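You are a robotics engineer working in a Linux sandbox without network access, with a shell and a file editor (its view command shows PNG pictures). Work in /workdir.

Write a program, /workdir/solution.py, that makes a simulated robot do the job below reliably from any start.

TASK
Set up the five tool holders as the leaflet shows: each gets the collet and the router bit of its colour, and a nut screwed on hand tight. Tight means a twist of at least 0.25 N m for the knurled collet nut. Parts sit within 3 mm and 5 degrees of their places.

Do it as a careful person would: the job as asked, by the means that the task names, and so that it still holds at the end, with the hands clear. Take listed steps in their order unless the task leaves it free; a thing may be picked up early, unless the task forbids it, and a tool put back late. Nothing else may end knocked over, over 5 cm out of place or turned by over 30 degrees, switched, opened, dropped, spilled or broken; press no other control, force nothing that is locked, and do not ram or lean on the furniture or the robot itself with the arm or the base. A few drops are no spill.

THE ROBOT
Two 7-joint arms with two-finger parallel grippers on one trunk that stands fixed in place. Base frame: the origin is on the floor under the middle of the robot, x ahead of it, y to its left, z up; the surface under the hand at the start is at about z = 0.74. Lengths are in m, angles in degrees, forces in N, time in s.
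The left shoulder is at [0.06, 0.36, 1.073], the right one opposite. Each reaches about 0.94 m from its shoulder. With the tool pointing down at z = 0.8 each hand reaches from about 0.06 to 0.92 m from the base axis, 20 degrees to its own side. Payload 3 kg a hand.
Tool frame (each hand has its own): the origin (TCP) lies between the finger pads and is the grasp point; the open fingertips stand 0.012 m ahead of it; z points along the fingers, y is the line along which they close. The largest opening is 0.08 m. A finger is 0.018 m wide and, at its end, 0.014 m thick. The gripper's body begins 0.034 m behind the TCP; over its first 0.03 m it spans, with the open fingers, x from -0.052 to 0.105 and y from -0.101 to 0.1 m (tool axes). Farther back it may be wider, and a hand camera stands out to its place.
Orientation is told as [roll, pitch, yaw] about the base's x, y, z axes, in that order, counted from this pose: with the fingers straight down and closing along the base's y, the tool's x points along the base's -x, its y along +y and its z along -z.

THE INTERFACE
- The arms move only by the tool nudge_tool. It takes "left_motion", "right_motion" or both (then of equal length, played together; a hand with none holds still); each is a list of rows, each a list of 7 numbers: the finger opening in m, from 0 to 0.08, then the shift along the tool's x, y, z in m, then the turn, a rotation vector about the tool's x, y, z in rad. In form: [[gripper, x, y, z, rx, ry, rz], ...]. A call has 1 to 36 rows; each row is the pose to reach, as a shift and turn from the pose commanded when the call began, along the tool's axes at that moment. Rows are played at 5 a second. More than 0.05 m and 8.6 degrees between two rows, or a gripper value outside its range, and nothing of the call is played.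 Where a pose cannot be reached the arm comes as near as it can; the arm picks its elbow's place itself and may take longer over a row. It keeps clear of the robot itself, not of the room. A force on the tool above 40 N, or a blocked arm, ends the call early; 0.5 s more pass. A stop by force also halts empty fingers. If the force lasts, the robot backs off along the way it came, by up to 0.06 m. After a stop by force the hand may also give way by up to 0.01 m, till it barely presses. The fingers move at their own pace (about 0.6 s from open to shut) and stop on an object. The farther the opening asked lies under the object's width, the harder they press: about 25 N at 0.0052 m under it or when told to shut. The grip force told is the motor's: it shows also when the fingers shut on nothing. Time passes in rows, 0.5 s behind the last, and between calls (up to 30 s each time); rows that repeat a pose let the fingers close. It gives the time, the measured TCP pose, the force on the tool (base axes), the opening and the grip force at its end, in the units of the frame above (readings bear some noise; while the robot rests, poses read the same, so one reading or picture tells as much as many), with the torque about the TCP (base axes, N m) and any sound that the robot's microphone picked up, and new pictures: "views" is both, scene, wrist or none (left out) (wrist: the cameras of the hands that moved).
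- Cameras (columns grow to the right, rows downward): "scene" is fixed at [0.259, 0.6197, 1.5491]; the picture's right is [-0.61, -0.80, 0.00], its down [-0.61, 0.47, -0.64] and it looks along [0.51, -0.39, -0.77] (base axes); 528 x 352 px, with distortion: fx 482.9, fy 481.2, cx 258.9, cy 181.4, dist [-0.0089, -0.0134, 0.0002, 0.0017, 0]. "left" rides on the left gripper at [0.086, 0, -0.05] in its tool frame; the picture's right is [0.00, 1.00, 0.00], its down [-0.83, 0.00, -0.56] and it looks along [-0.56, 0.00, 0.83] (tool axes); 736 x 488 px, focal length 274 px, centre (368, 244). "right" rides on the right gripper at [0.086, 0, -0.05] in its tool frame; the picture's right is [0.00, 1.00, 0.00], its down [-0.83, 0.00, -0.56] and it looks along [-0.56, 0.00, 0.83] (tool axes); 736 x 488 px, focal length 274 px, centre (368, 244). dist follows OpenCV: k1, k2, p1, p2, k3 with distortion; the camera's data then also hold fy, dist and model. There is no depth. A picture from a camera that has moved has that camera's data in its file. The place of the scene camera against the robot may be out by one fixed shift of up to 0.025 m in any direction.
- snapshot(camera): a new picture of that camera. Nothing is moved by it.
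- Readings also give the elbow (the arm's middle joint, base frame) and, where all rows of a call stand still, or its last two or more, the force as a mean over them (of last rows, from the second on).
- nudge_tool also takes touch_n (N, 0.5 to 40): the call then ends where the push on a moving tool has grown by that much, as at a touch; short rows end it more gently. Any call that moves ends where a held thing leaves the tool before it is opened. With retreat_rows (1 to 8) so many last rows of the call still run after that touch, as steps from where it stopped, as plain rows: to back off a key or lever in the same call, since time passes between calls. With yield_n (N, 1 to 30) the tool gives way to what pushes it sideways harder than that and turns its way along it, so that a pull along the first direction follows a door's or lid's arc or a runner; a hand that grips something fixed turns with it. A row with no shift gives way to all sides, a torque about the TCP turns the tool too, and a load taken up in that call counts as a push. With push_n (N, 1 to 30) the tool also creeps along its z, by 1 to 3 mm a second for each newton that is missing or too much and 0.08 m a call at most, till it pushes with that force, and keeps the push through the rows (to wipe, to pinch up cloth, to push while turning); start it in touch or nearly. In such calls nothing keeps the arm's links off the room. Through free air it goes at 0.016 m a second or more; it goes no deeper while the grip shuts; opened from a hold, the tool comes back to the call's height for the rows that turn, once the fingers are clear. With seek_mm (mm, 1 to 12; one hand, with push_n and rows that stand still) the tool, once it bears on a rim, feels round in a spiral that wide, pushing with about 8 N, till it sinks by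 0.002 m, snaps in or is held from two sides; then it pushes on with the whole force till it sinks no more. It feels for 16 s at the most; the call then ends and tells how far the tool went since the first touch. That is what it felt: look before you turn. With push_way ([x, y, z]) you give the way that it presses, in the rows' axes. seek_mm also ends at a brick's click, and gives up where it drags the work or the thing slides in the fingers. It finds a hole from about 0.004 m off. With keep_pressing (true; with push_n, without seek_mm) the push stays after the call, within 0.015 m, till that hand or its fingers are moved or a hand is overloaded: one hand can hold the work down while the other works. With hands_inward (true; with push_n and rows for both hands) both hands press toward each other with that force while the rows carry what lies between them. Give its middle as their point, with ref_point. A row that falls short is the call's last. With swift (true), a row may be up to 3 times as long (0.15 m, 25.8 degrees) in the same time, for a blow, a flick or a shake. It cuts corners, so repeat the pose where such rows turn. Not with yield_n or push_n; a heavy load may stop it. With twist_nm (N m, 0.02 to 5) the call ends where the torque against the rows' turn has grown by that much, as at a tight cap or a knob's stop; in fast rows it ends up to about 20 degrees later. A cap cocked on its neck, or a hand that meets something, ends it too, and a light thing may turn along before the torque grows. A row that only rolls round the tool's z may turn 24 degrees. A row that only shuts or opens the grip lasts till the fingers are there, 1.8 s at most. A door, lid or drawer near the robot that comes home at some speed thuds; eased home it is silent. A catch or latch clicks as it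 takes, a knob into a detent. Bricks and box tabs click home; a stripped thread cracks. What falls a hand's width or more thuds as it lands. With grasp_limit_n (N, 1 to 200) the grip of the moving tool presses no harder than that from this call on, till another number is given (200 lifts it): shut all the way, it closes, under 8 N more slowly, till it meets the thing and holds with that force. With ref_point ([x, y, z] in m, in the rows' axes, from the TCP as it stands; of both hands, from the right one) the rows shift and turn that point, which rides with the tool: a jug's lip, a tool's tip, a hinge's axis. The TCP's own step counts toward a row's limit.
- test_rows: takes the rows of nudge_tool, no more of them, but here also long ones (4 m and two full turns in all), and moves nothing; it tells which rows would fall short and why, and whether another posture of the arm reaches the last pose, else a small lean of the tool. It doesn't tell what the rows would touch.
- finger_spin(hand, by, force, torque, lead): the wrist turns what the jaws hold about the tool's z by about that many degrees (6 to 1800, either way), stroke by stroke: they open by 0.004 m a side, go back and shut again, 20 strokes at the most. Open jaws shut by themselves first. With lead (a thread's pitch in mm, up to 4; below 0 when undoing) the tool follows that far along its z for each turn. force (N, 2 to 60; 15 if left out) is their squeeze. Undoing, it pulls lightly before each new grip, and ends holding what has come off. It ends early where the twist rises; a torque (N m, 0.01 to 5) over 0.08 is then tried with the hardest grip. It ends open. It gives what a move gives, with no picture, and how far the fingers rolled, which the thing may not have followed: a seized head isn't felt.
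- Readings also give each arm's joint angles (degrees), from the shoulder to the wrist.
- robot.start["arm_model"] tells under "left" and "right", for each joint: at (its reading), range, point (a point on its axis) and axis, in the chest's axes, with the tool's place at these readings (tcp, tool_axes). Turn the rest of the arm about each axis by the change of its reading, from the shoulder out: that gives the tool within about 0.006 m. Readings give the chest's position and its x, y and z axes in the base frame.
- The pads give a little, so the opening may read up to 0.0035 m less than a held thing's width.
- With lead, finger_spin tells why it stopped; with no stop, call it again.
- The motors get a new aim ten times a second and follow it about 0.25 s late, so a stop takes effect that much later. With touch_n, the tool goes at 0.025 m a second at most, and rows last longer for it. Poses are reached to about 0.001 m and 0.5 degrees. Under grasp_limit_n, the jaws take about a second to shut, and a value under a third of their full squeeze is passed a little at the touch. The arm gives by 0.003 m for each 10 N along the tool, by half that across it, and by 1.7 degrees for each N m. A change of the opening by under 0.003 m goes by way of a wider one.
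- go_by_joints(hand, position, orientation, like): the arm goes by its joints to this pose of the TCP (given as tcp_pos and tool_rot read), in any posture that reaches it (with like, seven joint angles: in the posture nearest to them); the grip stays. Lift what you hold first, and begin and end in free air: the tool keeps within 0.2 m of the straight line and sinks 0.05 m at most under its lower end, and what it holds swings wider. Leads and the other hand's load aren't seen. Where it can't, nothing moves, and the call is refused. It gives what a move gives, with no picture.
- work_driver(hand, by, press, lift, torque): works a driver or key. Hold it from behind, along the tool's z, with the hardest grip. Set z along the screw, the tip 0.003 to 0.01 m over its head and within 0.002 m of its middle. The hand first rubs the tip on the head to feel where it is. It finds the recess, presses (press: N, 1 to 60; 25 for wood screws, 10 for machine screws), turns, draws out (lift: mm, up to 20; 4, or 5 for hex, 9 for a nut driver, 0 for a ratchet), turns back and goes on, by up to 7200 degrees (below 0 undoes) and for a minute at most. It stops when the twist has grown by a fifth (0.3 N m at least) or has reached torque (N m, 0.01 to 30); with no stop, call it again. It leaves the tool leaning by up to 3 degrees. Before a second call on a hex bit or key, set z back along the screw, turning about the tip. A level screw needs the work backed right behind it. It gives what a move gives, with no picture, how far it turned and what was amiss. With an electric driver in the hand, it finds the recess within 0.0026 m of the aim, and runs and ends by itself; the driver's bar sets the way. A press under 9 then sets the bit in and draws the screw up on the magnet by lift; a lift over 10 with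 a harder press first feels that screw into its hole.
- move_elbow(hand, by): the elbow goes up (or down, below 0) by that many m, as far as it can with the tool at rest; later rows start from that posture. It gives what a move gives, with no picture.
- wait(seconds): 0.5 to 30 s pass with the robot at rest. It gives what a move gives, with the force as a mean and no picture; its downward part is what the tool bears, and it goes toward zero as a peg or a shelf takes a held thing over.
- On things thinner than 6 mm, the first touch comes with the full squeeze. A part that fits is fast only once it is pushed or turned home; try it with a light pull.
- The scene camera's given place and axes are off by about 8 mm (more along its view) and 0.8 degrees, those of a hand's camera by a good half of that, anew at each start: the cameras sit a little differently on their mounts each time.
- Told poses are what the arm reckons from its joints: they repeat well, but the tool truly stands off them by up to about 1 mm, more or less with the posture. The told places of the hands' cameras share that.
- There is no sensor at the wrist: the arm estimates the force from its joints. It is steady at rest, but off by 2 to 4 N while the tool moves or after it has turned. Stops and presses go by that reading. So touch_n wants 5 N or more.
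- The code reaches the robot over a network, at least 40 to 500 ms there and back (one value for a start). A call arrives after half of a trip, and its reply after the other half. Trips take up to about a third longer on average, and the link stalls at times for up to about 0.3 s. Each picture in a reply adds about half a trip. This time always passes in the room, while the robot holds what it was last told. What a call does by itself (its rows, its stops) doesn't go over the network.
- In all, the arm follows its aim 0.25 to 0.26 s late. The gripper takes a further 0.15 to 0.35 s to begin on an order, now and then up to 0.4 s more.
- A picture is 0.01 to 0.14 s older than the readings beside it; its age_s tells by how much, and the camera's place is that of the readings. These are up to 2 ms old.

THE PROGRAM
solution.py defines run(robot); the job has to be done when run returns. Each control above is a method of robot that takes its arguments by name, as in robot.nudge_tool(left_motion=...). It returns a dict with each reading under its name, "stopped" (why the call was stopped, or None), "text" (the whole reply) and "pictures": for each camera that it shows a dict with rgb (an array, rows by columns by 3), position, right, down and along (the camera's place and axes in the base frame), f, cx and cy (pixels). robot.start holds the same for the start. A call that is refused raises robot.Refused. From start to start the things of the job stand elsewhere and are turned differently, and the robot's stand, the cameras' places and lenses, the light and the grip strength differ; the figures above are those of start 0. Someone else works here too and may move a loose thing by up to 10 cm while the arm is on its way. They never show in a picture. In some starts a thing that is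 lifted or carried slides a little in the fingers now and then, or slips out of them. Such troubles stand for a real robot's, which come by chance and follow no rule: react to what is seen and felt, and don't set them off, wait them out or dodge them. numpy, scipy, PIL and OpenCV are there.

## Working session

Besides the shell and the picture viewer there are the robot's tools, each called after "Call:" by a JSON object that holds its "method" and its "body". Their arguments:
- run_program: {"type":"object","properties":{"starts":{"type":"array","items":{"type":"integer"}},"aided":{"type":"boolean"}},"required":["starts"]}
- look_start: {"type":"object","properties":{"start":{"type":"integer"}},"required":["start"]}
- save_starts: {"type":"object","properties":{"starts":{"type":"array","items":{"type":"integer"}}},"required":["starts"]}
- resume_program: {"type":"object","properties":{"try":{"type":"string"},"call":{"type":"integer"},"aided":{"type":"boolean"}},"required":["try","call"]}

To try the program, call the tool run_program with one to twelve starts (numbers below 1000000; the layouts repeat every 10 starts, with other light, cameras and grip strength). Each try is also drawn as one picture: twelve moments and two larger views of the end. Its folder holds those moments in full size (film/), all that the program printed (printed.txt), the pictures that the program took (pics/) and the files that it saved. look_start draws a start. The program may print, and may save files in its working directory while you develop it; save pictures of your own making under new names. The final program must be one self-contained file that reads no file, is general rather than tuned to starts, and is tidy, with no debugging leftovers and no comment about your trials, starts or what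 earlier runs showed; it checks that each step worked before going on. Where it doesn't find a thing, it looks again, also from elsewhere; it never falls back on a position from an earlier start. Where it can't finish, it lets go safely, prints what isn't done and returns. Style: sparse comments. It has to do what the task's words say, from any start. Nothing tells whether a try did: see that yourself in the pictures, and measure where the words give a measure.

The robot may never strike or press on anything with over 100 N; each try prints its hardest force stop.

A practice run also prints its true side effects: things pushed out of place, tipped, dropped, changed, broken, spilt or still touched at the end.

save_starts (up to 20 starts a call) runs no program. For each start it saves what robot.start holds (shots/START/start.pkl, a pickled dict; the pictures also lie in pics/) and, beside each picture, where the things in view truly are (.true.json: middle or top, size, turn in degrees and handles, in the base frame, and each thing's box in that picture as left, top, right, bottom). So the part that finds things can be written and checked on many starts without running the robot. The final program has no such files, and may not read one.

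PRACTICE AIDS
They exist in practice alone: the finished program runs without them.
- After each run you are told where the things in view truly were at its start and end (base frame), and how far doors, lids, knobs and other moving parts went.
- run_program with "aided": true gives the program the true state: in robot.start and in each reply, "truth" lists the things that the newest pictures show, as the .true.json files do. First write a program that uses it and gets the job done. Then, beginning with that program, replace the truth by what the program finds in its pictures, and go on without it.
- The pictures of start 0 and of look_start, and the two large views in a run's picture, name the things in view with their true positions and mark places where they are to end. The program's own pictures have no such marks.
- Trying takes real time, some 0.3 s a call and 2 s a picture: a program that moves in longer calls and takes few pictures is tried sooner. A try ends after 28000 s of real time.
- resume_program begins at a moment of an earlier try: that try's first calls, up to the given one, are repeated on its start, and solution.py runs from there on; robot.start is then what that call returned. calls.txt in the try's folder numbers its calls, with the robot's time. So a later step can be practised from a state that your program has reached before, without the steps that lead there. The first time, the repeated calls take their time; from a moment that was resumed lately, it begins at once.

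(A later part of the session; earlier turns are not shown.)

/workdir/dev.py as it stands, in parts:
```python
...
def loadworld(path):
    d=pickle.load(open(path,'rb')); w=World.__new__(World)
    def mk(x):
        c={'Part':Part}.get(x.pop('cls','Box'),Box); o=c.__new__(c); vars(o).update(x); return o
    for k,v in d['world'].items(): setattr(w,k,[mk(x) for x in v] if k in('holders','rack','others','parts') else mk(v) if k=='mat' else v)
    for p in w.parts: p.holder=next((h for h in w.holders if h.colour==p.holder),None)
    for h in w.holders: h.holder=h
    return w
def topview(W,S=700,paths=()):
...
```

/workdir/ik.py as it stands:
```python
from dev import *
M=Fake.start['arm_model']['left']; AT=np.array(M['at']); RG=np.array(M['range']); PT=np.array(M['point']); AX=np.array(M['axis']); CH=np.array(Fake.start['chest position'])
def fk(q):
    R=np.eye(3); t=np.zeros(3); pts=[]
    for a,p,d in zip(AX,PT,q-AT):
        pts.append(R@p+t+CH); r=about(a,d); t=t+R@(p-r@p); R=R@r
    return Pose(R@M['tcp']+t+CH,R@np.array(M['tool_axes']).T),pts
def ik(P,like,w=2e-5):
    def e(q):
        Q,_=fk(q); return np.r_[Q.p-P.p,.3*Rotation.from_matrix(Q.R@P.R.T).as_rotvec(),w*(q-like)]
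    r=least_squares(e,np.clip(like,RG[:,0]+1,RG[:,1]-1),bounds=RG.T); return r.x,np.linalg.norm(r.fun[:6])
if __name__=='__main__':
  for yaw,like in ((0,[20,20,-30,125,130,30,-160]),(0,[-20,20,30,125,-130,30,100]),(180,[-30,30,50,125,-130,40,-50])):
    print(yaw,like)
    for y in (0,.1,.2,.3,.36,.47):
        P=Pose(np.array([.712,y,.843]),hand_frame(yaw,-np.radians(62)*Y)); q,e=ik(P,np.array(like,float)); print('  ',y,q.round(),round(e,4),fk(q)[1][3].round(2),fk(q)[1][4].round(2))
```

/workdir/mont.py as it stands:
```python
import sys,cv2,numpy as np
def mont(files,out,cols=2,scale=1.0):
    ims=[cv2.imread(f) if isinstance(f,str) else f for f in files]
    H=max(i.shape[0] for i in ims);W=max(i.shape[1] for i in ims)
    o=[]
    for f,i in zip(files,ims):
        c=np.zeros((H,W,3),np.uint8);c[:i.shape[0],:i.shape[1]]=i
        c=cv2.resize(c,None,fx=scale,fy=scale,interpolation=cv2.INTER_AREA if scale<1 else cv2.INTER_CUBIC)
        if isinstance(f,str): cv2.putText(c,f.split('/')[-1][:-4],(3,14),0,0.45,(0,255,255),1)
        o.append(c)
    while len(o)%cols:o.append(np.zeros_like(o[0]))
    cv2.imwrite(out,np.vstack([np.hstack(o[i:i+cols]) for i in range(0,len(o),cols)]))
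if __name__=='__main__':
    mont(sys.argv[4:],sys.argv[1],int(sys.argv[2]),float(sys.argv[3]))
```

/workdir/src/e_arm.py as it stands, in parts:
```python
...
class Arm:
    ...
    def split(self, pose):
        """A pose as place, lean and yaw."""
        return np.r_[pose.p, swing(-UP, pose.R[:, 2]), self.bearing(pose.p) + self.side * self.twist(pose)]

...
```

```bash
cd /workdir && cat src/f_*.py src/c_*.py; cat t26.py sim.py dev.py
```

```text
# Choosing how to move a part

Grasp = make_dataclass('Grasp', ['cost', 'pose', 'width', 'opening'], eq=False)
Stance = namedtuple('Stance', 'cost pose')
Move = namedtuple('Move', 'cost arm grasp pick place goal')
NO_STANCE = Stance(np.inf, None)
GRIP_HEIGHTS = {'collet': {0.016: 0, 0.003: 1}, 'bit': {0.024: 0, 0.036: 0.7}, 'nut': {0.015: 0, 0.005: 0, -0.008: 1}}
RELEASE_GAPS = {'collet': 0.02, 'bit': 0.02, 'nut': 0.011}


@lru_cache(None)
def grasps_for(kind, colour):
    """Poses of the hand in a part's frame, the plainest first."""
    part, poses, grasps = Part(kind, colour, np.zeros(3)), [], []
    pitches = [a for a in range(-175, 181, 5) if a % 10 == 0 or abs(a) < 60]
    for (height, cost), pitch, aside in product(GRIP_HEIGHTS[kind].items(), pitches, (0, .003, .006, .0085, .011)):
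        if not aside or 20 <= abs(pitch) <= 160 and (kind == 'bit' or aside < 0.007):
            pose = Pose(height * UP + aside * np.sign(pitch) * X, about(Y, pitch) @ hand_frame())
            poses.append((cost + abs(pitch) / 60 + 150 * aside, pose, 2 * part.radius))
    if kind != 'bit':
        poses += [(3.5 + 150 * aside, Pose(-aside * about(X, a)[:, 2], about(X, a)), part.top - part.bottom)
                  for a, aside in product((90, -90), (0.003, 0.007))]
    for (cost, pose, width), (room, extra) in product(poses, ((0.02, 0), (0.01, 0.8))):
        points, gaps = hand_cloud(round(width + room, 3))
        if (part.distance(pose.p + points @ pose.R.T) > gaps).all():
            grasps.append(Grasp(cost + extra, pose, round(width, 3), round(width + room, 3)))
    return sorted(grasps, key=lambda grasp: grasp.cost)


@lru_cache(None)
def release_gap(grasp, kind, holder):
    """How far short of its seat the hand has to let go of a part."""
    points, gaps = map(np.concatenate, zip(hand_cloud(grasp.width), hand_cloud(grasp.opening)))
    points = seat_of(kind, holder).centre + grasp.pose.p + points @ grasp.pose.R.T
    stack = [holder, *(seat_of(below, holder) for below in list(SEATS)[:list(SEATS).index(kind)])]
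    return next((gap for gap in np.linspace(0.001, RELEASE_GAPS[kind], 6) if slack(stack, points + gap * UP, gaps)), None)


def slack(solids, points, gaps):
    """How many times over the points keep their gaps, up to 3, or 0; a solid in the way is tried first next time."""
    least = 3
    for k, solid in enumerate(solids):
        least = min(least, (solid.distance(points) / gaps).min())
        if least < 1:
            solids.insert(0, solids.pop(k))
            return 0
    return least


class Planner:
    """Finds an arm and a grasp that take a part from one pose to another among some solids."""

    def __init__(self, arms, solids, refused, limit=np.inf):
        self.arms, self.solids, self.refused, self.limit, self.stances = arms, solids, refused, limit, {}

    def is_refused(self, arm, pose):
        return any(arm is other and np.linalg.norm(pose.p - bad.p) < 0.025 and abs(pose.R - bad.R).max() < near
                   for other, bad, near in self.refused)

    def stance(self, arm, grasp, part, placing):
        """The best turn of a grasp about the part's axis."""
        key = arm.name, grasp, placing, *part.centre, *part.axis
        known = self.stances.get(key)
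        if not known or known.pose and self.is_refused(arm, known.pose):
            known = self.stances[key] = self.find_stance(arm, grasp, part, placing)
        return known

    def find_stance(self, arm, grasp, part, placing):
        seating = placing and part.holder
        gap = release_gap(grasp, part.kind, part.holder) if seating else 0.002 * placing
        if gap is None:
            return NO_STANCE
        frames = basis(part.axis) @ SPINS
        poses = Pose(part.centre + gap * UP + frames @ grasp.pose.p, frames @ grasp.pose.R)
        corners, gaps = hand_cloud(grasp.opening, 1.0)
        costs = arm.effort(poses) + 50 * gap + 3 * abs(poses.R[:, 2, 1])
        costs[(poses.p[:, 2:] + poses.R[:, 2] @ corners.T - gaps).min(1) < TABLE] = np.inf
        solids = [s for s in self.solids if np.linalg.norm(s.centre - part.centre) < s.size + 0.25
                  and s is not part and not (seating and s.holder is part.holder)]
        points, gaps = hand_cloud(grasp.opening)
        best = NO_STANCE
        for i in np.argsort(costs):
            pose = Pose(poses.p[i], poses.R[i])
            if costs[i] >= min(best.cost - 0.1, self.limit - grasp.cost):
                break
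            if (room := slack(solids, pose.p + points @ pose.R.T, gaps)) and not self.is_refused(arm, pose):
                if room := min(room, slack(solids, arm.wrist(pose), WRIST_GAP)):
                    best = min(best, Stance(costs[i] + 0.4 * (3 - room), pose), key=lambda stance: stance.cost)
        return best

    def cheapest_move(self, start, goal):
        best, limit = None, self.limit
        for grasp, arm in product(grasps_for(start.kind, start.colour), self.arms):
            if grasp.cost >= limit - 0.2:
                break
            if grasp.cost + self.stance(arm, grasp, *((goal, True) if goal.holder else (start, False))).cost < limit:
                pick, place = self.stance(arm, grasp, start, False), self.stance(arm, grasp, goal, True)
                if grasp.cost + pick.cost + place.cost < limit:
                    limit = grasp.cost + pick.cost + place.cost
                    best = Move(limit, arm, grasp, pick.pose, place.pose, goal)
        return best

    def move(self, start, goal):
        """The cheapest move that the robot confirms it can reach, or None."""
        while move := self.cheapest_move(start, goal):
            short = [(move.arm, pose, 0.08) for pose in (move.pick, move.place) if not move.arm.reaches(pose)]
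            if not short:
                return move
            self.refused += short

    def free_spots(self, part, holder, mat):
        """Roomy places on the table that are near the part, its holder and both arms."""
        grid = np.mgrid[0.5:0.9:0.015, -0.6:0.7:0.015, :1].reshape(3, -1).T + (TABLE + 0.015) * UP
        room = np.minimum(distance_to(self.solids, grid, 0.085), -mat.distance(grid))
        cost = (np.linalg.norm(grid - part.centre, axis=1) + np.linalg.norm(grid - holder.centre, axis=1)
                + np.max([np.linalg.norm(grid - arm.shoulder, axis=1) for arm in self.arms], 0) - 12 * room)
        cost[room < 0.05] = np.inf
        for _ in range(4):
            spot = grid[cost.argmin()]
            if cost.min() < np.inf:
                yield spot
            cost[np.linalg.norm(grid - spot, axis=1) < 0.09] = np.inf

    def relay(self, part, holder, mat, suits):
        """A move to the first resting pose on the table that suits, or None."""
        tilts = {'collet': (0, 82, 108, 180), 'bit': (88,), 'nut': (0, 90, 100, 180)}[part.kind]
        for tilt, spot in product(tilts, list(self.free_spots(part, holder, mat))):
            for heading in (180, 150, 210, 0) if tilt % 180 else (0,):
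                rest = part.posed(spot, about(UP, heading) @ X).resting(tilt)
                rest.centre[:2] = spot[:2]
                differs = np.linalg.norm(rest.centre - part.centre) > 0.04 or angle(rest.axis, part.axis) > 45
                if differs and self.cheapest_move(part, rest) and suits(rest) and (move := self.move(part, rest)):
                    return move

# Pictures

FINISHES = [*HUES, 'black', 'wood', 'paper', 'mat']
CAMERA = np.array([0.0862, 0, -0.0503])
PAD_EDGES = [([.0088, .043, .0098], [.0088, .048, .0098]), ([.0088, .0493, .007], [.0088, .0493, -.003])]


def ramp(value, zero, one):
    return np.clip((value - zero) / (one - zero), 0, 1)


def sample(image, pixels, border=0, mode=cv2.INTER_LINEAR):
    return cv2.remap(image, np.clip(pixels, -9, 9999).astype(np.float32), None, mode, borderValue=border)


def likeness(rgb, finish):
    """How much each pixel looks like a finish, for colours scaled to the mat's brightness."""
    hue, sat, value = cv2.split(cv2.cvtColor(rgb, cv2.COLOR_RGB2HSV))
    green = (rgb[..., 1] - (rgb[..., 0] + rgb[..., 2]) / 2) / (value + 0.05)
    off = abs((hue - HUES.get(finish, 35) + 180) % 360 - 180)
    vivid = sat * np.maximum(1, value / 1.5)  # glare pales a colour but leaves its chroma
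    if finish == 'green':
        return ramp(off, 40, 25) * ramp(vivid, .27, .43) * ramp(value, .25, .45)
    if finish == 'blue':
        return ramp(off, 40, 20) * ramp(vivid, .3, .52) * ramp(value, .2, .4)
    if finish == 'red':
        return ramp(abs((hue + 185) % 360 - 180), 21, 16) * ramp(vivid, .3, .55) * ramp(value, .2, .4)
    if finish in HUES:
        floor = .38 + .14 * ramp(abs(hue - 35), 9, 5) - .14 * ramp(abs(hue - 35), 6, 10) * ramp(value, 1.6, 2.4)
        return ramp(off, 14, 9) * ramp(sat, floor, floor + .2) * ramp(value, .25, .5)
    if finish == 'wood':
        return ramp(off, 12, 8) * ramp(sat, .18, .28) * ramp(sat, .72, .6)
    if finish == 'mat':
        return ramp(green, .04, .1) * ramp(sat, .45, .33) * ramp(value, .3, .45)
    grey = ramp(green, .1, .04) * ramp(sat, .38, .24)
    if finish == 'black':
        return np.maximum(ramp(value, .58, .34) * ramp(sat * value, .25, .15), grey * ramp(value, 1.2, .85))
    if finish == 'paper':
        return grey * ramp(value, 1.0, 1.4)
    return grey * ramp(value, .3, .6)


class View:
    """A hand camera's picture with the pose it was taken from."""

    def __init__(self, picture, pose, opening):
        self.picture, self.pose, self.opening = picture, pose, opening
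        self.rgb, self.f = picture['rgb'], picture['f']
        self.middle = np.array([picture['cx'], picture['cy']]) - 0.5
        self.white = np.ones(3)
        self.place(np.zeros(6))

    def place(self, mount):
        axes = np.column_stack([self.picture[k] for k in ('right', 'down', 'along')])
        self.origin = self.pose.p + self.pose.R @ (CAMERA + mount[:3])
        self.axes = axes @ turn(mount[3:])

    def project(self, points):
        q = (points - self.origin) @ self.axes
        return q[..., :2] / np.maximum(q[..., 2:], 1e-3) * self.f + self.middle

    def project_tool(self, points):
        return self.project(self.pose.p + points @ self.pose.R.T)

    def rays(self, pixels):
        return np.c_[(pixels - self.middle) / self.f, np.ones(len(pixels))] @ self.axes.T

    def unhidden(self, margin=5):
        """Mask of the pixels that the hand itself does not cover."""
        mask = np.ones(self.rgb.shape[:2], np.uint8)
        for box in hand_boxes(self.opening)[:7]:
            corners = np.clip(self.project_tool(box.surface()), -3000, 3000)
            cv2.fillConvexPoly(mask, cv2.convexHull(corners.astype(np.int32)), 0)
        return cv2.erode(mask, np.ones((2 * margin + 1,) * 2))

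    @cached_property
    def mask(self):
        return self.unhidden()

    def sees(self, points):
        return sample(self.mask, self.project(points).reshape(1, -1, 2))[0] > 0

    @cached_property
    def scale(self):
        """Factors that take out the colour cast and bring the mat to a brightness of 1."""
        small = (self.rgb[::6, ::6] / self.white / 85).astype(np.float32)
        mat = small[likeness(small, 'mat') > 0.5, 1]
        return (1 / (self.white * 85 * (np.median(mat) if len(mat) > 200 else 1))).astype(np.float32)

    def colours(self, pixels):
        return sample(self.rgb, pixels) * self.scale

    @cached_property
    def labels(self):
        """Per pixel: 0 if hidden, 1 if nothing known, else 2 + the index of its finish."""
        rgb = cv2.GaussianBlur(self.rgb * self.scale, (0, 0), 0.6)
        labels = np.ones_like(self.mask)
        for i, finish in reversed(list(enumerate(FINISHES))):
            labels[likeness(rgb, finish) > 0.5] = 2 + i
        return labels * self.mask


def matched_features(views):
    sift = cv2.SIFT_create(2500, contrastThreshold=0.012, enable_precise_upscale=True)
    found = []
    for view in views:
        keys, codes = sift.detectAndCompute(cv2.cvtColor(view.rgb, cv2.COLOR_RGB2GRAY), view.unhidden(35))
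        if len(keys) > 10:
            found.append((view, np.array([k.pt for k in keys]), np.sqrt(codes / (codes.sum(1)[:, None] + 1))))
    for (a, at_a, codes_a), (b, at_b, codes_b) in combinations(found, 2):
        pairs = [(m.queryIdx, m.trainIdx) for m, n in cv2.BFMatcher().knnMatch(codes_a, codes_b, k=2)
                 if m.distance < 0.75 * n.distance]
        if len(pairs) >= 8:
            i, j = np.transpose(pairs)
            close = abs(epipolar_error(a, b, at_a[i], at_b[j])) < 15
            yield a, b, at_a[i][close], at_b[j][close]


def epipolar_error(a, b, pixels_a, pixels_b):
    rays_a, rays_b, baseline = a.rays(pixels_a), b.rays(pixels_b), b.origin - a.origin
    plane_a, plane_b = np.cross(baseline, rays_b), np.cross(baseline, rays_a)
    slope = np.c_[plane_a @ a.axes[:, :2], plane_b @ b.axes[:, :2]]
    return a.f * (rays_a * plane_a).sum(1) / np.linalg.norm(slope, axis=1)


def pad_marks(views):
    """Edges of the black finger pads, as (point on the tool, normal in the picture, offset along it)."""
    brightest = np.log(np.sort([v.rgb.max(2) for v in views], 0)[-4:].mean(0) + 5).astype(np.float32)
    steps = np.arange(-14, 14, 0.1)
    for side, (a, b) in product((1, -1), PAD_EDGES):
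        edge = np.linspace(a, b, 15) * [1, side, 1]
        line = views[0].project_tool(edge)
        normal = unit((line[-1] - line[0])[::-1] * [1, -1])
        normal *= -np.sign(normal[1])
        profile = sample(brightest, line[:, None] + steps[:, None] * normal).mean(0)
        rise = np.gradient(cv2.GaussianBlur(profile[None], (0, 0), 8)[0])
        yield edge[7], normal, line[7] @ normal + steps[rise.argmax()]


def calibrate(views):
    """The camera's true seat on the hand, from matches between views and from the pads; and its white."""
    pairs, marks = list(matched_features(views)), []
    spread = np.repeat([0.004, 0.008], 3)

    def errors(mount):
        for view in views:
            view.place(mount)
        pads = [np.mean([v.project_tool(p) for v in views], 0) @ n - offset for p, n, offset in marks]
        return np.concatenate([*(epipolar_error(*p) for p in pairs), np.repeat(pads, 12), 0.3 * mount / spread])

    mount = np.zeros(6)
    for stage in range(2):
        for width in (4, 1.5, 0.5):
            mount = least_squares(errors, mount, loss='cauchy', f_scale=width, x_scale=spread).x
        errors(mount)
        marks = list(pad_marks(views))
    finger = np.array(list(product([.0105], [-.055, -.053, .053, .055], [-.018, -.016, -.014])))
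    white = np.mean([sample(v.rgb, v.project_tool(finger)[None])[0] for v in views], (0, 1))
    return mount, white / white.mean()

from sim import *
for r in sys.argv[1:]:
    f=min(glob.glob(f'runs/{r}/state[0-9]*.pkl'),key=lambda f:int(f.split('state')[-1][:-4])); W=loadworld(f); print('==',r)
    job,R=mkjob(W); job.first_survey=lambda:None; job.work(); print('left',[brief(p) for p in W.parts if not p.holder])
# kinematic stand-in for offline checks
from dev import *
import ik as IK
class Kin(Fake):
    def __init__(s): s.paths=[]; s.carries=[]
def mkjob(W):
    job=Job(Kin()); job.world=W; R=job.arms[0].robot
    for a in job.arms:
        a.pose=a.home
        def play(poses,a=a,**k):
            if a.held_width: R.carries.append(poses)
            a.pose=poses[-1]
        def set_grip(o,a=a): a.grip=o; a.held_width=0; a.width=o or job.w
        a.play=play; a.set_grip=set_grip; a.park=lambda s,a=a:setattr(a,'pose',a.home)
    job.confirm=lambda *a:True; job.examine=lambda p:None; job.survey=lambda:None; job.screw=lambda h:None
    t=job.transfer
    def transfer(p,m):
        job.w=m.grasp.width; t0=time.time(); b=brief(p); n=len(R.carries); t(p,m); z=np.array([q.p[2] for q in R.carries[n]])-m.pick.p[2]
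        if job.verbose: print(b,brief(m),len(z),'rows h',(z[::4]*1e3).astype(int),round(time.time()-t0,1))
    job.transfer=transfer; job.verbose=True
    return job,R
if __name__=='__main__':
    ims=[]
    for s in sys.argv[1:]:
        W=pickle.load(open(f'w/w{s}_1.pkl','rb')); W0=pickle.load(open(f'w/w{s}_1.pkl','rb')); print('==',s)
        for h in W.holders: h.holder=h
        job,R=mkjob(W); job.first_survey=lambda:None; job.work()
        ims.append(topview(W0,520,[[q.p for q in c] for c in R.carries]))
    cv2.imwrite('v/a.png',np.hstack(ims))
import glob,pickle,time,sys
for f in sorted(glob.glob('/workdir/src/[a-z]_*.py')): exec(compile(open(f).read(),f,'exec'))
from mont import mont
np.set_printoptions(precision=4, suppress=True, linewidth=160)
def load(path):
    out=[]; D=pickle.load(open(path,'rb'))
    M=np.array([[0,-.8272,-.562],[1,0,0],[0,-.562,.8272]])
    off={h:np.median([v['position']-v['p']-v['R']@CAMERA for v in D if v['hand']==h],0) for h in ('left','right')}
    for v in D:
        R=np.column_stack([v[k] for k in ('right','down','along')])@M.T
        w=View(v,Pose(v['position']-off[v['hand']]-R@CAMERA,R),v['w']); w.hand,w.tag,w.truth=v['hand'],v['tag'],v['truth']; out.append(w)
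    return out
def loadcal(s):
    V=load(f'runs/016_start{s}/log.pkl'); C=pickle.load(open('cal.pkl','rb'))
    for v in V: v.place(C[s,v.hand,'s1'][0]); v.white=C[s,v.hand,'s1'][1]
    return V
STARTS=(20,21,22,23,25,28,29)
DEBUG=print
FREE=3
def overlay(v,solids):
    im=cv2.resize(v.rgb[...,::-1],None,fx=2,fy=2,interpolation=cv2.INTER_CUBIC)
    P=lambda p:np.clip((v.project(p)+.5)*2-.5,-5000,5000).round().astype(np.int32)
    for s in solids:
        if isinstance(s,Box):
            c=s.surface(); c[:,2]=np.maximum(c[:,2],TABLE); u=P(c)
            for i in range(8):
                for b in (1,2,4):
                    if not i&b and ((c[[i,i|b]]-v.origin)@v.axes[:,2]>.02).all(): cv2.line(im,u[i],u[i|b],(255,255,0),1)
        else:
            pts=s.points();e=np.cumsum([0]+[24*len(r) for _,r in s.sections])
            if ((pts-v.origin)@v.axes[:,2]>.02).all():
                for a,b in zip(e,e[1:]): cv2.polylines(im,[cv2.convexHull(P(pts[a:b]))],True,(255,0,255),1)
                cv2.polylines(im,[P(pts[-24:])],True,(255,255,255),1)
    return im
def truths(V):
    T={}
    for v in V:
        for t in v.truth: T[t['name'],tuple(t['centre'])]=t
    return list(T.values())
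def show(part,point,views,solids,N=190):
    ims=[]
    for v in views:
        P=Patch(v,point,part,solids,.0006); n=2*P.half+1
        u,w=np.meshgrid(*[np.arange(n)-P.half]*2); px=v.project(P.origin+np.dstack([u/P.f,w/P.f,np.ones_like(u)])@P.axes.T)
        im=cv2.resize(np.uint8(np.clip(v.colours(px)*100,0,255))[...,::-1],(N,N),interpolation=cv2.INTER_CUBIC)
        own=cv2.resize(np.uint8(np.dstack([P.own*255,P.own*255,P.own*255+~P.open*80])),(N,N))
        for m in P.draw(part,part.points()):
            cs,_=cv2.findContours(cv2.resize(m,(N,N)),cv2.RETR_LIST,cv2.CHAIN_APPROX_NONE); cv2.drawContours(own,cs,-1,(255,0,255),1)
        ims+=[im,own]
    return ims
def compare(parts,T,verbose=True,tol=.003):
    T=[t for t in T if t['name'].endswith(('collet','nut','bit'))]; got=[];E={}
    for b in parts:
        c=[t for t in T if t['name'].endswith(b.kind)]
        if not c: continue
        t=min(c,key=lambda t:np.linalg.norm(t['centre']-b.centre)); e=(b.centre-t['centre'])
        if np.linalg.norm(e)<.06: got.append(t)
        if np.linalg.norm(e)<tol and abs(b.tilt()-t['tilt'])<4: E.setdefault(b.kind,[]).append(e*1e3)
        else: print('  off',b,b.centre.round(3),round(b.tilt()),'true',t['centre'],t['tilt'],(e*1e3).round(1))
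    for t in T:
        if t not in got and t['centre'][2]>.7 and verbose: print('  missed',t['name'],t['centre'],t['tilt'])
    if verbose: print('  ',{k:(len(e),abs(np.array(e)[:,:2]).max().round(1).item()) for k,e in E.items()})
def blocks(W,V):
    for t in truths(V):
        if 'block' in t['name']:
            b=min(W.others,key=lambda b:np.linalg.norm(b.centre-t['centre']))
            print('    ',t['name'][:6],((b.centre-t['centre'])[:2]*1e3).round(),(b.half*[2e3,2e3,1e3]).round(),((np.degrees(np.arctan2(b.R[1,0],b.R[0,0]))-t['yaw']+45)%90-45).round(1),end='')
    print()
class Fake:
    start=pickle.load(open('/workdir/shots/3/start.pkl','rb')); Refused=KeyError; n=0
    def test_rows(s,**k): s.n+=1; return {'text':''}
def brief(a):
    if isinstance(a,Part): return f'<{a} {a.centre.round(3)} t{a.tilt():.0f} h{np.degrees(np.arctan2(a.axis[1],a.axis[0])):.0f}>'
    if isinstance(a,Move):
        f=lambda p:f'(t{angle(p.R[:,2],-UP):.0f} y{a.arm.split(p)[6]:.0f})'
        g=a.grasp.pose
        return f'{a.cost:.1f} {a.arm.name[0]} g{(g.p*1e3)[::2]} b{np.degrees(np.arctan2(-g.R[0,2],-g.R[2,2])):.0f} o{a.grasp.opening} {f(a.pick)} {f(a.place)} '+('' if a.goal.holder else brief(a.goal))
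def loadstate(run):
    d=pickle.load(open(f'runs/{run}/state.pkl','rb')); V=[]
    for v in d['views']:
        w=View(v,Pose(v['p'],v['R']),v['w']); w.hand,w.truth,w.call=v['hand'],v['truth'],v['call']; w.place(d['cal'][w.hand][0]); w.white=d['cal'][w.hand][1]; V.append(w)
    w=World.__new__(World)
    def mk(x):
        c={'Part':Part}.get(x.pop('cls','Box'),Box); o=c.__new__(c); vars(o).update(x); return o
    for k,v in d['world'].items(): setattr(w,k,[mk(x) for x in v] if k in('holders','rack','others','parts') else mk(v) if k=='mat' else v)
    for p in w.parts: p.holder=next((h for h in w.holders if h.colour==p.holder),None)
    for h in w.holders: h.holder=h
    return V,w
def loadworld(path):
    d=pickle.load(open(path,'rb')); w=World.__new__(World)
    def mk(x):
        c={'Part':Part}.get(x.pop('cls','Box'),Box); o=c.__new__(c); vars(o).update(x); return o
    for k,v in d['world'].items(): setattr(w,k,[mk(x) for x in v] if k in('holders','rack','others','parts') else mk(v) if k=='mat' else v)
    for p in w.parts: p.holder=next((h for h in w.holders if h.colour==p.holder),None)
    for h in w.holders: h.holder=h
    return w
def topview(W,S=700,paths=()):
    im=np.full((int(.75*S),int(1.3*S),3),255,np.uint8)
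    P=lambda p:np.int32(np.c_[(.85-p[:,1])*S,(1.15-p[:,0])*S])
    cv2.fillConvexPoly(im,cv2.convexHull(P(W.mat.surface())),(200,230,200))
    C=dict(red=(0,0,220),yellow=(0,200,220),blue=(220,60,0),green=(0,160,0),orange=(0,130,255),black=(40,40,40))
    for s in W.rack[::-1]+W.others+W.holders+W.parts:
        pts=s.surface() if isinstance(s,Box) else s.points()
        cv2.fillConvexPoly(im,cv2.convexHull(P(pts)),(150,150,150) if isinstance(s,Box) else C[s.colour])
    for p in paths: cv2.polylines(im,[P(np.array(p))],False,(255,0,255),1)
    return im
```

```bash
cd /workdir && cat src/d_*.py
```

```text
# Fitting a part's pose

class Patch:
    """What one view shows around a point, redrawn as by a camera aimed at that point."""

    def __init__(self, view, point, part, solids, pixel):
        self.origin, self.axes = view.origin, basis(unit(point - view.origin))
        away = np.linalg.norm(point - view.origin)
        self.half = int((part.size + abs(part.head) + 0.014) / pixel)
        self.f, self.pixel, self.weight = away / pixel, pixel, 1 / away
        n = 2 * self.half + 1

        def rays(count):
            u, v = np.meshgrid(*[(np.arange(count) + 0.5) * n / count - 0.5 - self.half] * 2)
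            return np.dstack([u / self.f, v / self.f, np.ones_like(u)]) @ self.axes.T

        pixels = view.project(self.origin + rays(n))
        along = self.origin + rays(32)[..., None, :] * (away - np.arange(-0.028, min(0.15, away), 0.006))[:, None]
        alike = [s for s in solids if s.colour == part.colour and (s.kind != 'holder' or point[2] < RIM - 0.005)]
        gaps = np.minimum(distance_to(solids, along[:, :, 6:], 0.008).min(-1),
                          distance_to(alike, along[:, :, :6], 0.008).min(-1))
        self.open = (cv2.resize(gaps, (n, n)) > 0.0015) & (sample(view.mask, pixels) > 0)
        rgb = view.colours(pixels)
        self.own = likeness(rgb, part.colour) * self.open
        steel = cv2.morphologyEx(likeness(rgb, 'steel'), cv2.MORPH_TOPHAT, np.ones((int(0.028 / pixel),) * 2))
        self.gains = [(2 * self.own - 1 if finish == part.colour else 0.35 * steel - 0.1 - 0.3 * self.own)
                      * self.open for finish, _ in part.sections]
        smooth = cv2.GaussianBlur(np.log(rgb + 0.15), (0, 0), 1.0)
        dx, dy = (cv2.Sobel(smooth, -1, *order, scale=1 / 8) for order in ((1, 0), (0, 1)))
        strength = (dx * dx + dy * dy).mean(-1) + 0.04 ** 2
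        self.edges = np.dstack([(dy * dy - dx * dx).mean(-1), -2 * (dx * dy).mean(-1)])
        self.edges *= (self.open * 2.5 / strength ** 0.8)[..., None].astype(np.float32)

    def project(self, points):
        q = (points - self.origin) @ self.axes
        return q[..., :2] / q[..., 2:] * self.f + self.half

    def draw(self, part, points):
        """Masks of the part's sections as this view would see them."""
        drawing = np.zeros(self.own.shape, np.uint8)
        pixels = np.rint(self.project(points) * 16).astype(np.int32)
        ends = np.cumsum([0] + [len(CIRCLE) * len(rings) for _, rings in part.sections])
        order = range(len(part.sections))
        for i in order if (self.origin - part.at(part.head)) @ part.axis > 0 else reversed(order):
            cv2.fillConvexPoly(drawing, cv2.convexHull(pixels[ends[i]:ends[i + 1]]), i + 1, shift=4)
        return [(drawing == i + 1).view(np.uint8) for i in order]

    def lines(self, part, points):
        """Pieces of the part's outline and of the bore in its visible end, as pairs of pixels."""
        if part.kind == 'bit':
            side = unit(cross(part.axis, self.origin - part.centre))
            return self.project(np.array([[part.at(h) + s * r * side for h, r in part.profile[:2]] for s in (1, -1)]))
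        loops = [cv2.convexHull(np.float32(self.project(points)))[:, 0]]
        for end, sign in ((0, -1), (-1, 1)):
            height = part.profile[end, 0]
            if sign * unit(self.origin - part.at(height)) @ part.axis > 0.25:
                circle = CIRCLE @ basis(part.axis).T
                loops.append(self.project(part.at(height) + part.bores[end] * circle))
        return np.concatenate([loop[np.arange(len(loop))[:, None] - (0, 1)] for loop in loops])

    def score(self, part, points):
        area = sum(cv2.mean(gain, mask)[0] * cv2.countNonZero(mask)
                   for gain, mask in zip(self.gains, self.draw(part, points)))
        lines = self.lines(part, points)
        way = lines[:, 1] - lines[:, 0]
        along = np.linspace(0, 1, 41 if part.kind == 'bit' else 11)[1::2, None]
        found = sample(self.edges, lines[:, :1] + along * way[:, None]).mean(1)
        dx, dy = way.T
        length = ((found[:, 0] * (dx * dx - dy * dy) + found[:, 1] * 2 * dx * dy) / (np.hypot(dx, dy) + 1e-6)).sum()
        return 1e4 * self.pixel * (area * self.pixel * (0.4 if part.kind == 'nut' else 1) + 0.002 * length)


class Fit:
    """Compares poses of a part with what several views show near a point."""

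    def __init__(self, part, point, views, solids, pixel=0.0006):
        self.patches = [Patch(view, point, part, solids, pixel) for view in views]
        self.weights = np.array([p.weight for p in self.patches]) / sum(p.weight for p in self.patches)

    def score(self, part):
        points = part.points()
        sunk = max(0, TABLE - points[:, 2].min() - 0.002)
        return self.weights @ [patch.score(part, points) for patch in self.patches] - sunk / 0.004

    def quality(self, part):
        """Share of the part's outline that has its colour, less the share of a rim around it that has."""
        points, k = part.points(), [finish for finish, _ in part.sections].index(part.colour)
        sums = np.zeros((2, 2))
        for patch in self.patches:
            inside = patch.draw(part, points)[k]
            rim = cv2.dilate(inside, np.ones((15, 15))) - cv2.dilate(inside, np.ones((5, 5)))
            sums += [[(patch.own * m).sum(), (patch.open * m).sum() + 40] for m in (inside, rim)]
        return sums[0, 0] / sums[0, 1] - sums[1, 0] / sums[1, 1]

    def refine(self, part, freedom, step=0.002, rounds=300):
        """Best pose nearby; freedom names which of x, y, z, t(ilt) and h(eading) may change."""
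        head, sideways = part.at(part.head), basis(part.axis)[:, :2]
        free = np.eye(5)[['xyzth'.index(name) for name in freedom]] * step

        def pose(x):
            x = np.clip(x @ free, -0.012, 0.012)
            axis = unit(part.axis + sideways @ x[3:] * 50)
            return part.posed(head + x[:3] - part.head * axis, axis)

        simplex = np.vstack([np.zeros(len(free)), np.eye(len(free)) - 0.3])
        return pose(minimize(lambda x: -self.score(pose(x)), simplex[0], method='Nelder-Mead',
                             options=dict(initial_simplex=simplex, xatol=0.04, fatol=1, maxfev=rounds)).x)


def in_sight(point, origin, solids):
    way = unit(origin - point)
    return way[2] > 0.5 and distance_to(solids, point + np.arange(0.01, 0.15, 0.006)[:, None] * way).min() > 0


def best_views(views, point, count, solids=()):
    """Near, steep and clear views of a point, from directions that differ."""
    usable = [v for v in views if v.sees(point + 0.012 * CIRCLE[::6]).all() and in_sight(point, v.origin, solids)]
    chosen = []

    def cost(view):
        way = view.origin - point
        apart = min([angle(unit(way), unit(c.origin - point)) for c in chosen] + [40])
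        return np.linalg.norm(way) / unit(way)[2] ** 0.5 * (2 - apart / 40)

    while usable and len(chosen) < count:
        chosen.append(min(usable, key=cost))
        usable.remove(chosen[-1])
    return chosen


def directions(step):
    for tilt in range(0, 181, step):
        for heading in np.linspace(0, 360, int(360 / step * np.sin(np.radians(tilt))) + 1, endpoint=False):
            yield about(UP, heading) @ about(Y, tilt) @ UP


def fit_part(part, point, views, solids):
    """Pose of a part whose coloured section is near a point, however it lies; with its score and quality."""
    fit, rough = Fit(part, point, views, solids), Fit(part, point, views, solids, pixel=0.0014)
    upright = rough.refine(part.posed(point - part.head * UP, UP), 'xyz', 0.003, 60)
    head = (point + upright.at(part.head)) / 2 if rough.score(upright) > 0 else point.copy()
    head[2] = max(head[2], TABLE + 0.008)
    starts = []
    for guess in sorted((part.posed(head - part.head * a, a) for a in directions(18)), key=rough.score)[::-1]:
        if len(starts) < 2 and all(abs(guess.axis @ s.axis) < 0.75 for s in starts):
            starts.append(rough.refine(guess, 'xyzth', 0.003, 90))
    best = max(starts, key=rough.score)
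    flipped = rough.refine(best.posed(best.at(2 * part.head), -best.axis), 'xyzth', 0.003, 90)
    options = [(1.0, fit.refine(max(best, flipped, key=rough.score), 'xyzth', rounds=200)),
               (1.06, fit.refine(upright, 'xyz'))]
    for pose, tilt in product((upright, best, flipped), RESTS[part.kind]):
        rest = pose.resting(tilt)
        if np.linalg.norm(rest.at(part.head) - pose.at(part.head)) < 0.007 and (
                angle(rest.axis, pose.axis) < 20 or pose is upright and tilt == 180):
            options.append((1.15, fit.refine(rest, 'xyh' if tilt % 180 else 'xy')))
    best = max(options, key=lambda option: option[0] * fit.score(option[1]))[1]
    return best, fit.score(best), fit.quality(best)


# Finding things

class Votes:
    """For a grid of points over the table, the share of views in which each has each finish."""
    STEP = 0.004

    def __init__(self, views, low=(0.44, -0.7), high=(1.04, 0.9)):
        self.low = np.r_[low[:2], TABLE]
        self.shape = (*np.rint((high[:2] - self.low[:2]) / self.STEP).astype(int), 40)
        self.level = level = self.point(np.moveaxis(np.indices((*self.shape[:2], 1)), 0, -1)[:, :, 0])
        counts = np.zeros((len(FINISHES) + 1, *self.shape), np.uint16)
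        for view in views:
            away = np.linalg.norm(view.origin - level, axis=-1)
            weight = (ramp((view.origin[2] - TABLE) / away, 0.4, 0.8) * 7 / away).astype(np.uint8)
            lens = np.array([[view.f, 0, view.middle[0]], [0, view.f, view.middle[1]], UP]) @ view.axes.T
            labels = np.dstack([cv2.warpPerspective(
                view.labels, lens @ np.c_[self.STEP * Y, self.STEP * X, self.point((0, 0, k)) - view.origin],
                self.shape[1::-1], flags=cv2.INTER_NEAREST | cv2.WARP_INVERSE_MAP) for k in range(self.shape[2])])
            for i, count in enumerate(counts):
                count += (labels == i + 1) * weight[..., None]
        self.share = dict(zip(FINISHES, counts[1:] / np.maximum(counts.sum(0), 40).astype(np.float32)))

    def point(self, index):
        return self.low + self.STEP * np.asarray(index)

    def layer(self, finish, height):
        return self.share[finish][..., round((height - TABLE) / self.STEP)]

    def peaks(self, finish, solids):
        """Places on the table or near a known solid where views agree on a finish, the clearest first."""
        share = self.share[finish].copy()
        where = np.argwhere(share > 0.15)
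        if len(where):
            gaps = distance_to(solids, self.point(where), 0.075)
            share[tuple(where[(gaps < 0.004) | (gaps > 0.07) & (where[:, 2] > 13)].T)] = 0
        width, apart, least = ((9, 9, 5), 9, 0.55) if finish == 'black' else (3, 11, 0.25)
        share = ndimage.uniform_filter(share ** 2, width, mode='constant')
        share = ndimage.gaussian_filter(share, 0.8, mode='constant') ** 0.5
        tops = np.argwhere((share == ndimage.maximum_filter(share, apart)) & (share > least))
        return [self.point(t) for t in sorted(tops, key=lambda t: -share[tuple(t)])]


def find_mat(votes):
    """Outline of the table."""
    _, regions, stats, _ = cv2.connectedComponentsWithStats(np.uint8(votes.layer('mat', TABLE) > 0.6))
    if len(stats) < 2:
        raise Trouble('the table is not in sight')
    cells = np.argwhere(regions == 1 + stats[1:, cv2.CC_STAT_AREA].argmax())
    middle, sides, heading = cv2.minAreaRect(np.float32(cells))
    return Box(votes.point((*middle, 0)), np.r_[votes.STEP * np.array(sides) / 2, 1], about(UP, heading))


def rings_in(image, radius, width):
    """How well each pixel is the middle of a bright ring."""
    reach = int(radius + 6 * width)
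    off = np.hypot(*np.mgrid[-reach:reach + 1, -reach:reach + 1]) - radius
    narrow, wide = np.exp(-(off / width) ** 2), np.exp(-(off / width / 2.2) ** 2)
    return cv2.filter2D(image, -1, narrow / narrow.sum() - wide / wide.sum())


def find_rim(point, views):
    grid = point + np.moveaxis(np.mgrid[-70:71, -70:71, :1], 0, -1)[:, :, 0] * 0.0005
    grey = np.mean([np.log(v.colours(v.project(grid)).mean(-1) + 0.3) for v in views], 0)
    near = np.linalg.norm(grid - point, axis=-1) < 0.007
    return grid[near][rings_in(grey, 36, 3.2)[near].argmax()]


def find_rack(votes, views, table):
    """The five holders, told by their coloured bands, and the boxes of the rack under them."""
    rims = {}
    for colour in HUES:
        point = votes.level[table][rings_in(votes.layer(colour, BAND).clip(0, 0.4), 4.6, 1.3)[table].argmax()]
        point = np.r_[point[:2], RIM]
        rims[colour] = find_rim(point, best_views(views, point, 10) or views)
    colours = sorted(rims, key=lambda c: rims[c][1])
    steps, centres = np.arange(-2, 3)[:, None] * PITCH, np.array([rims[c] for c in colours])
    middle, along = centres.mean(0), unit((steps * centres).sum(0) * [1, 1, 0])
    if abs(centres - middle - steps * along).max() > 0.004:
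        raise Trouble('the five holders are not in sight')
    R, foot = np.c_[np.cross(along, UP), along, UP], np.r_[middle[:2], TABLE]
    labels = [Box(foot + R @ (-.031, s, .027), (.002, .036, .013), R, c) for c, s in zip(colours, steps[:, 0])]
    return ([Part('holder', c, np.r_[middle[:2], BAND] + s * along) for c, s in zip(colours, steps)],
            [Box(foot, (.033, .209, .046), R), Box(foot, (.036, .225, .005), R), *labels])


def regions_of(votes, mask, least):
    count, regions, stats, _ = cv2.connectedComponentsWithStats(np.uint8(mask))
    return [regions == i for i in range(1, count) if stats[i, cv2.CC_STAT_AREA] * votes.STEP ** 2 > least]


def find_blocks(votes, table):
    """Boxes around the wooden things; each ends at the height where views begin to see past it."""
    wood = (votes.share['wood'] > 0.25) & (votes.share['mat'] < 0.12)
    wood = ndimage.binary_opening(ndimage.binary_closing(wood, np.ones((5, 5, 1))), np.ones((3, 3, 1)))
    for region in regions_of(votes, wood[..., 3] & table, 0.001):
        top = np.flatnonzero(wood[region].mean(0) > 0.85).max()
        cells = np.argwhere(ndimage.binary_dilation(region, iterations=3))
        face = ndimage.grey_closing(votes.share['wood'][..., top], 7)[tuple(cells.T)]
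        face -= 0.72 * np.percentile(face, 80)

        def box(x):
            return Box(votes.point((*x[:2], 0)), votes.STEP * np.r_[x[2:4] / 2, top + 0.5], about(UP, x[4]))

        start = np.hstack(cv2.minAreaRect(np.float32(np.argwhere(region))))
        yield box(minimize(lambda x: face @ np.tanh(box(x).distance(votes.level[tuple(cells.T)]) / 0.002), start,
                           method='Nelder-Mead', options=dict(initial_simplex=start - np.eye(6, 5), xatol=0.1)).x)


def find_leaflets(votes, free):
    """Boxes that lean back from the lower edge of each standing leaflet."""
    paper = ndimage.binary_closing(free & (votes.layer('paper', TABLE) > 0.4), np.ones((3, 3)))
    for region in regions_of(votes, ndimage.binary_opening(paper, np.ones((5, 5))), 0.003):
        columns = np.flatnonzero(region.any(0))
        edge = np.float32(np.c_[region.argmax(0)[columns], columns])
        dx, dy, x, y = cv2.fitLine(edge, cv2.DIST_L1, 0, 0.01, 0.01).ravel()
        along = np.array([dx, dy, 0]) * np.sign(dy)
        span = (edge - (x, y)) @ along[:2] * votes.STEP
        R = about(along, 33) @ np.c_[np.cross(along, UP), along, UP]
        half = np.array([0.06, np.ptp(span) / 2 + 0.004, 0.17])
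        yield Box(votes.point((x, y, 0)) + R @ [half[0] - 0.002, (span.min() + span.max()) / 2, half[2]], half, R)



class World:
    """What is known of the table and the things on it."""

    def __init__(self, views):
        votes = Votes(views)
        self.mat = find_mat(votes)
        self.table = distance_to([self.mat], votes.level) < -0.01
        self.holders, self.rack = find_rack(votes, views, self.table)
        self.others, self.parts = [], []
        self.update(views, votes)

    def solids(self, but=None):
        return [*self.holders, *self.rack, *self.others, *(p for p in self.parts if p is not but)]

    def missing(self, colour):
        kinds = [p.kind for p in self.parts if p.colour == colour]
        return ['nut'] * (len(kinds) < 5) if colour == 'black' else [k for k in ('collet', 'bit') if k not in kinds]

    def loose(self, kind):
        return [p for p in self.parts if p.kind == kind and not p.holder]

    def fitted(self, kind, holder):
        return next((p for p in self.parts if p.kind == kind and p.holder is holder), None)

    def shows(self, part, views):
        """Whether the part is still where it was; the place of a loose one is brought up to date."""
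        views = best_views(views, part.at(part.head), 4, self.rack)
        if not views:
            return False
        fit = Fit(part, part.at(part.head), views, self.solids(part))
        found = fit.refine(part, 'xy')
        shift, ray = found.centre - part.centre, unit(views[0].origin - part.at(part.head))
        shift -= (shift @ ray) * ray
        if fit.quality(found) < 0.4 or np.linalg.norm(shift) > 0.004:
            return False
        if part.kind == 'nut' and fit.score(found) < fit.score(found.posed(found.centre, -found.axis)):
            return False
        if not part.holder:
            part.centre = part.centre + shift * [0.5, 0.5, 0]
        return True

    def refit(self, part, views):
        self.parts.remove(part)
        found, _, quality = fit_part(part, part.at(part.head), views, self.solids())
        if quality < 0.42:
            raise Trouble(f'the {part} is not where it was thought to be')
        part.centre, part.axis = found.centre, found.axis
        self.add(part)

    def add(self, part):
        """Takes note of a part, and of whether it sits in its place."""
        part.holder = None
        for holder in self.holders:
            seat = seat_of(part.kind, holder)
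            if part.is_like(seat) and part.colour == seat.colour and part.kind == self.next_for(holder):
                part.centre, part.axis, part.holder = seat.centre, seat.axis, holder
        self.parts.append(part)

    def next_for(self, holder):
        return next((kind for kind in SEATS if not self.fitted(kind, holder)), None)

    def update(self, views, votes):
        behind = self.table & (distance_to(self.rack, votes.level, 0.05) > 0.04)
        self.others = [*find_blocks(votes, self.table), *find_leaflets(votes, behind)]
        self.parts = [p for p in self.parts if p.holder or p.tilt() < 1 and self.shows(p, views)]
        self.search(views, votes)

    def search(self, views, votes):
        """Adds those of the missing parts that the views show."""
        for colour in ('black', *HUES):
            tried = [np.zeros(3)]
            while self.missing(colour) and len(tried) < 12:
                point = next((p for p in votes.peaks(colour, self.solids()) if distance_to([self.mat], p) < 0.02
                              and np.linalg.norm(p - tried, axis=1).min() > 0.015), None)
                if point is None:
                    break
                tried.append(point)
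                chosen = best_views(views, point, 4, self.solids())
                if len(chosen) > 1:
                    part, _, quality = max((fit_part(Part(kind, colour, point), point, chosen, self.solids())
                                            for kind in self.missing(colour)), key=lambda found: found[1])
                    if quality > (0.5 if colour == 'black' else 0.42) and self.bears(part):
                        self.add(part)

    def bears(self, part):
        """Whether a part can be where it seems to be: it neither floats nor is sunk in the rack."""
        points = part.points()
        gap = min(part.lowest() - TABLE, distance_to(self.solids(part), (points + points[::-1, None]) / 2).min())
        return gap < 0.012 and distance_to(self.rack, part.at(part.head)) > 0.003
```

```bash
cd /workdir && export OPENBLAS_NUM_THREADS=1 && timeout 400 python t26.py 029_start16; python - <<'E'
from dev import *
f=min(glob.glob(f'runs/029_start16/state[0-9]*.pkl'),key=lambda f:int(f.split('state')[-1][:-4])); W=loadworld(f)
cv2.imwrite('v/a.png',topview(W,800))
E
```

```text
== 029_start16
<orange collet [0.862 0.051 0.76 ] t0 h0> 2.3 l g[ 0. 16.] b-30 o0.051 (t30 y-50) (t30 y-40)  28 rows h [ 17  35  64  91  91 104 113] 0.6
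<green collet [0.819 0.227 0.76 ] t0 h0> 0.5 l g[ 0. 16.] b-5 o0.051 (t5 y-10) (t5 y-35)  36 rows h [ 15  15  42  41  41  47  60 106 115] 0.6
<blue collet [0.624 0.233 0.762] t0 h0> 0.3 l g[ 0. 16.] b-0 o0.051 (t0 y-15) (t0 y-30)  28 rows h [ 13  36  34  53  66 107 112] 0.4
<yellow collet [ 0.585 -0.016  0.76 ] t0 h0> 0.3 l g[ 0. 16.] b-0 o0.051 (t0 y-35) (t0 y-20)  23 rows h [ 14  16  33  60 115 113] 0.4
<red collet [0.655 0.093 0.76 ] t0 h0> 1.2 l g[ 0. 16.] b-20 o0.051 (t20 y-5) (t20 y-15)  17 rows h [ 15  48  95 113 113] 0.3
<black nut [ 0.855 -0.035  0.753] t0 h0> 2.5 r g[ 0. 15.] b-25 o0.07 (t25 y50) (t25 y35) <black nut [0.605 0.015 0.753] t0 h0> 37 rows h [ 14  72  87  99 125 125 108  62  22  14] 0.7
<orange bit [ 0.89  -0.311  0.793] t0 h0> 0.9 r g[ 0. 24.] b-20 o0.04 (t20 y-20) (t20 y15)  33 rows h [ 15  62  62  45  35  62  91 140 140] 0.9
<blue bit [ 0.714 -0.327  0.793] t0 h0> 0.1 r g[ 0. 24.] b-0 o0.039 (t0 y5) (t0 y30)  49 rows h [ 15  62  66  44  32  54  57  28  28  43 104 141 140] 0.6
<yellow bit [ 0.846 -0.315  0.793] t0 h0> 0.3 r g[ 0. 24.] b-5 o0.034 (t5 y5) (t5 y35)  52 rows h [ 15  62  62  47  47  56  36  28  29  32  73 121 140] 0.7
<red bit [ 0.802 -0.319  0.793] t0 h0> 0.8 r g[ 0. 24.] b-20 o0.032 (t20 y5) (t20 y40)  62 rows h [ 15  62  64  58  36  35  38  32  33  29  29  29  55  91 140 140] 0.8
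<black nut [ 0.637 -0.334  0.753] t0 h0> 0.5 r g[ 0. 15.] b-0 o0.07 (t0 y5) (t0 y15)  29 rows h [ 14  14  19  61 103 164 176 146] 0.3
<black nut [ 0.594 -0.101  0.753] t0 h0> 0.5 r g[ 0. 15.] b-0 o0.07 (t0 y25) (t0 y30)  29 rows h [ 14  14  39  80 125 172 176 124] 0.3
<black nut [0.605 0.015 0.753] t0 h0> 0.5 l g[ 0. 15.] b-0 o0.07 (t0 y-30) (t0 y-25)  26 rows h [ 15  24  65 115 168 176 146] 0.3
<black nut [0.58  0.132 0.753] t0 h0> 0.5 l g[ 0. 15.] b-0 o0.07 (t0 y-25) (t0 y-25)  26 rows h [ 14  14  62 120 180 180 135] 0.3
left ['<black nut [ 0.825 -0.201  0.753] t0 h0>']
```

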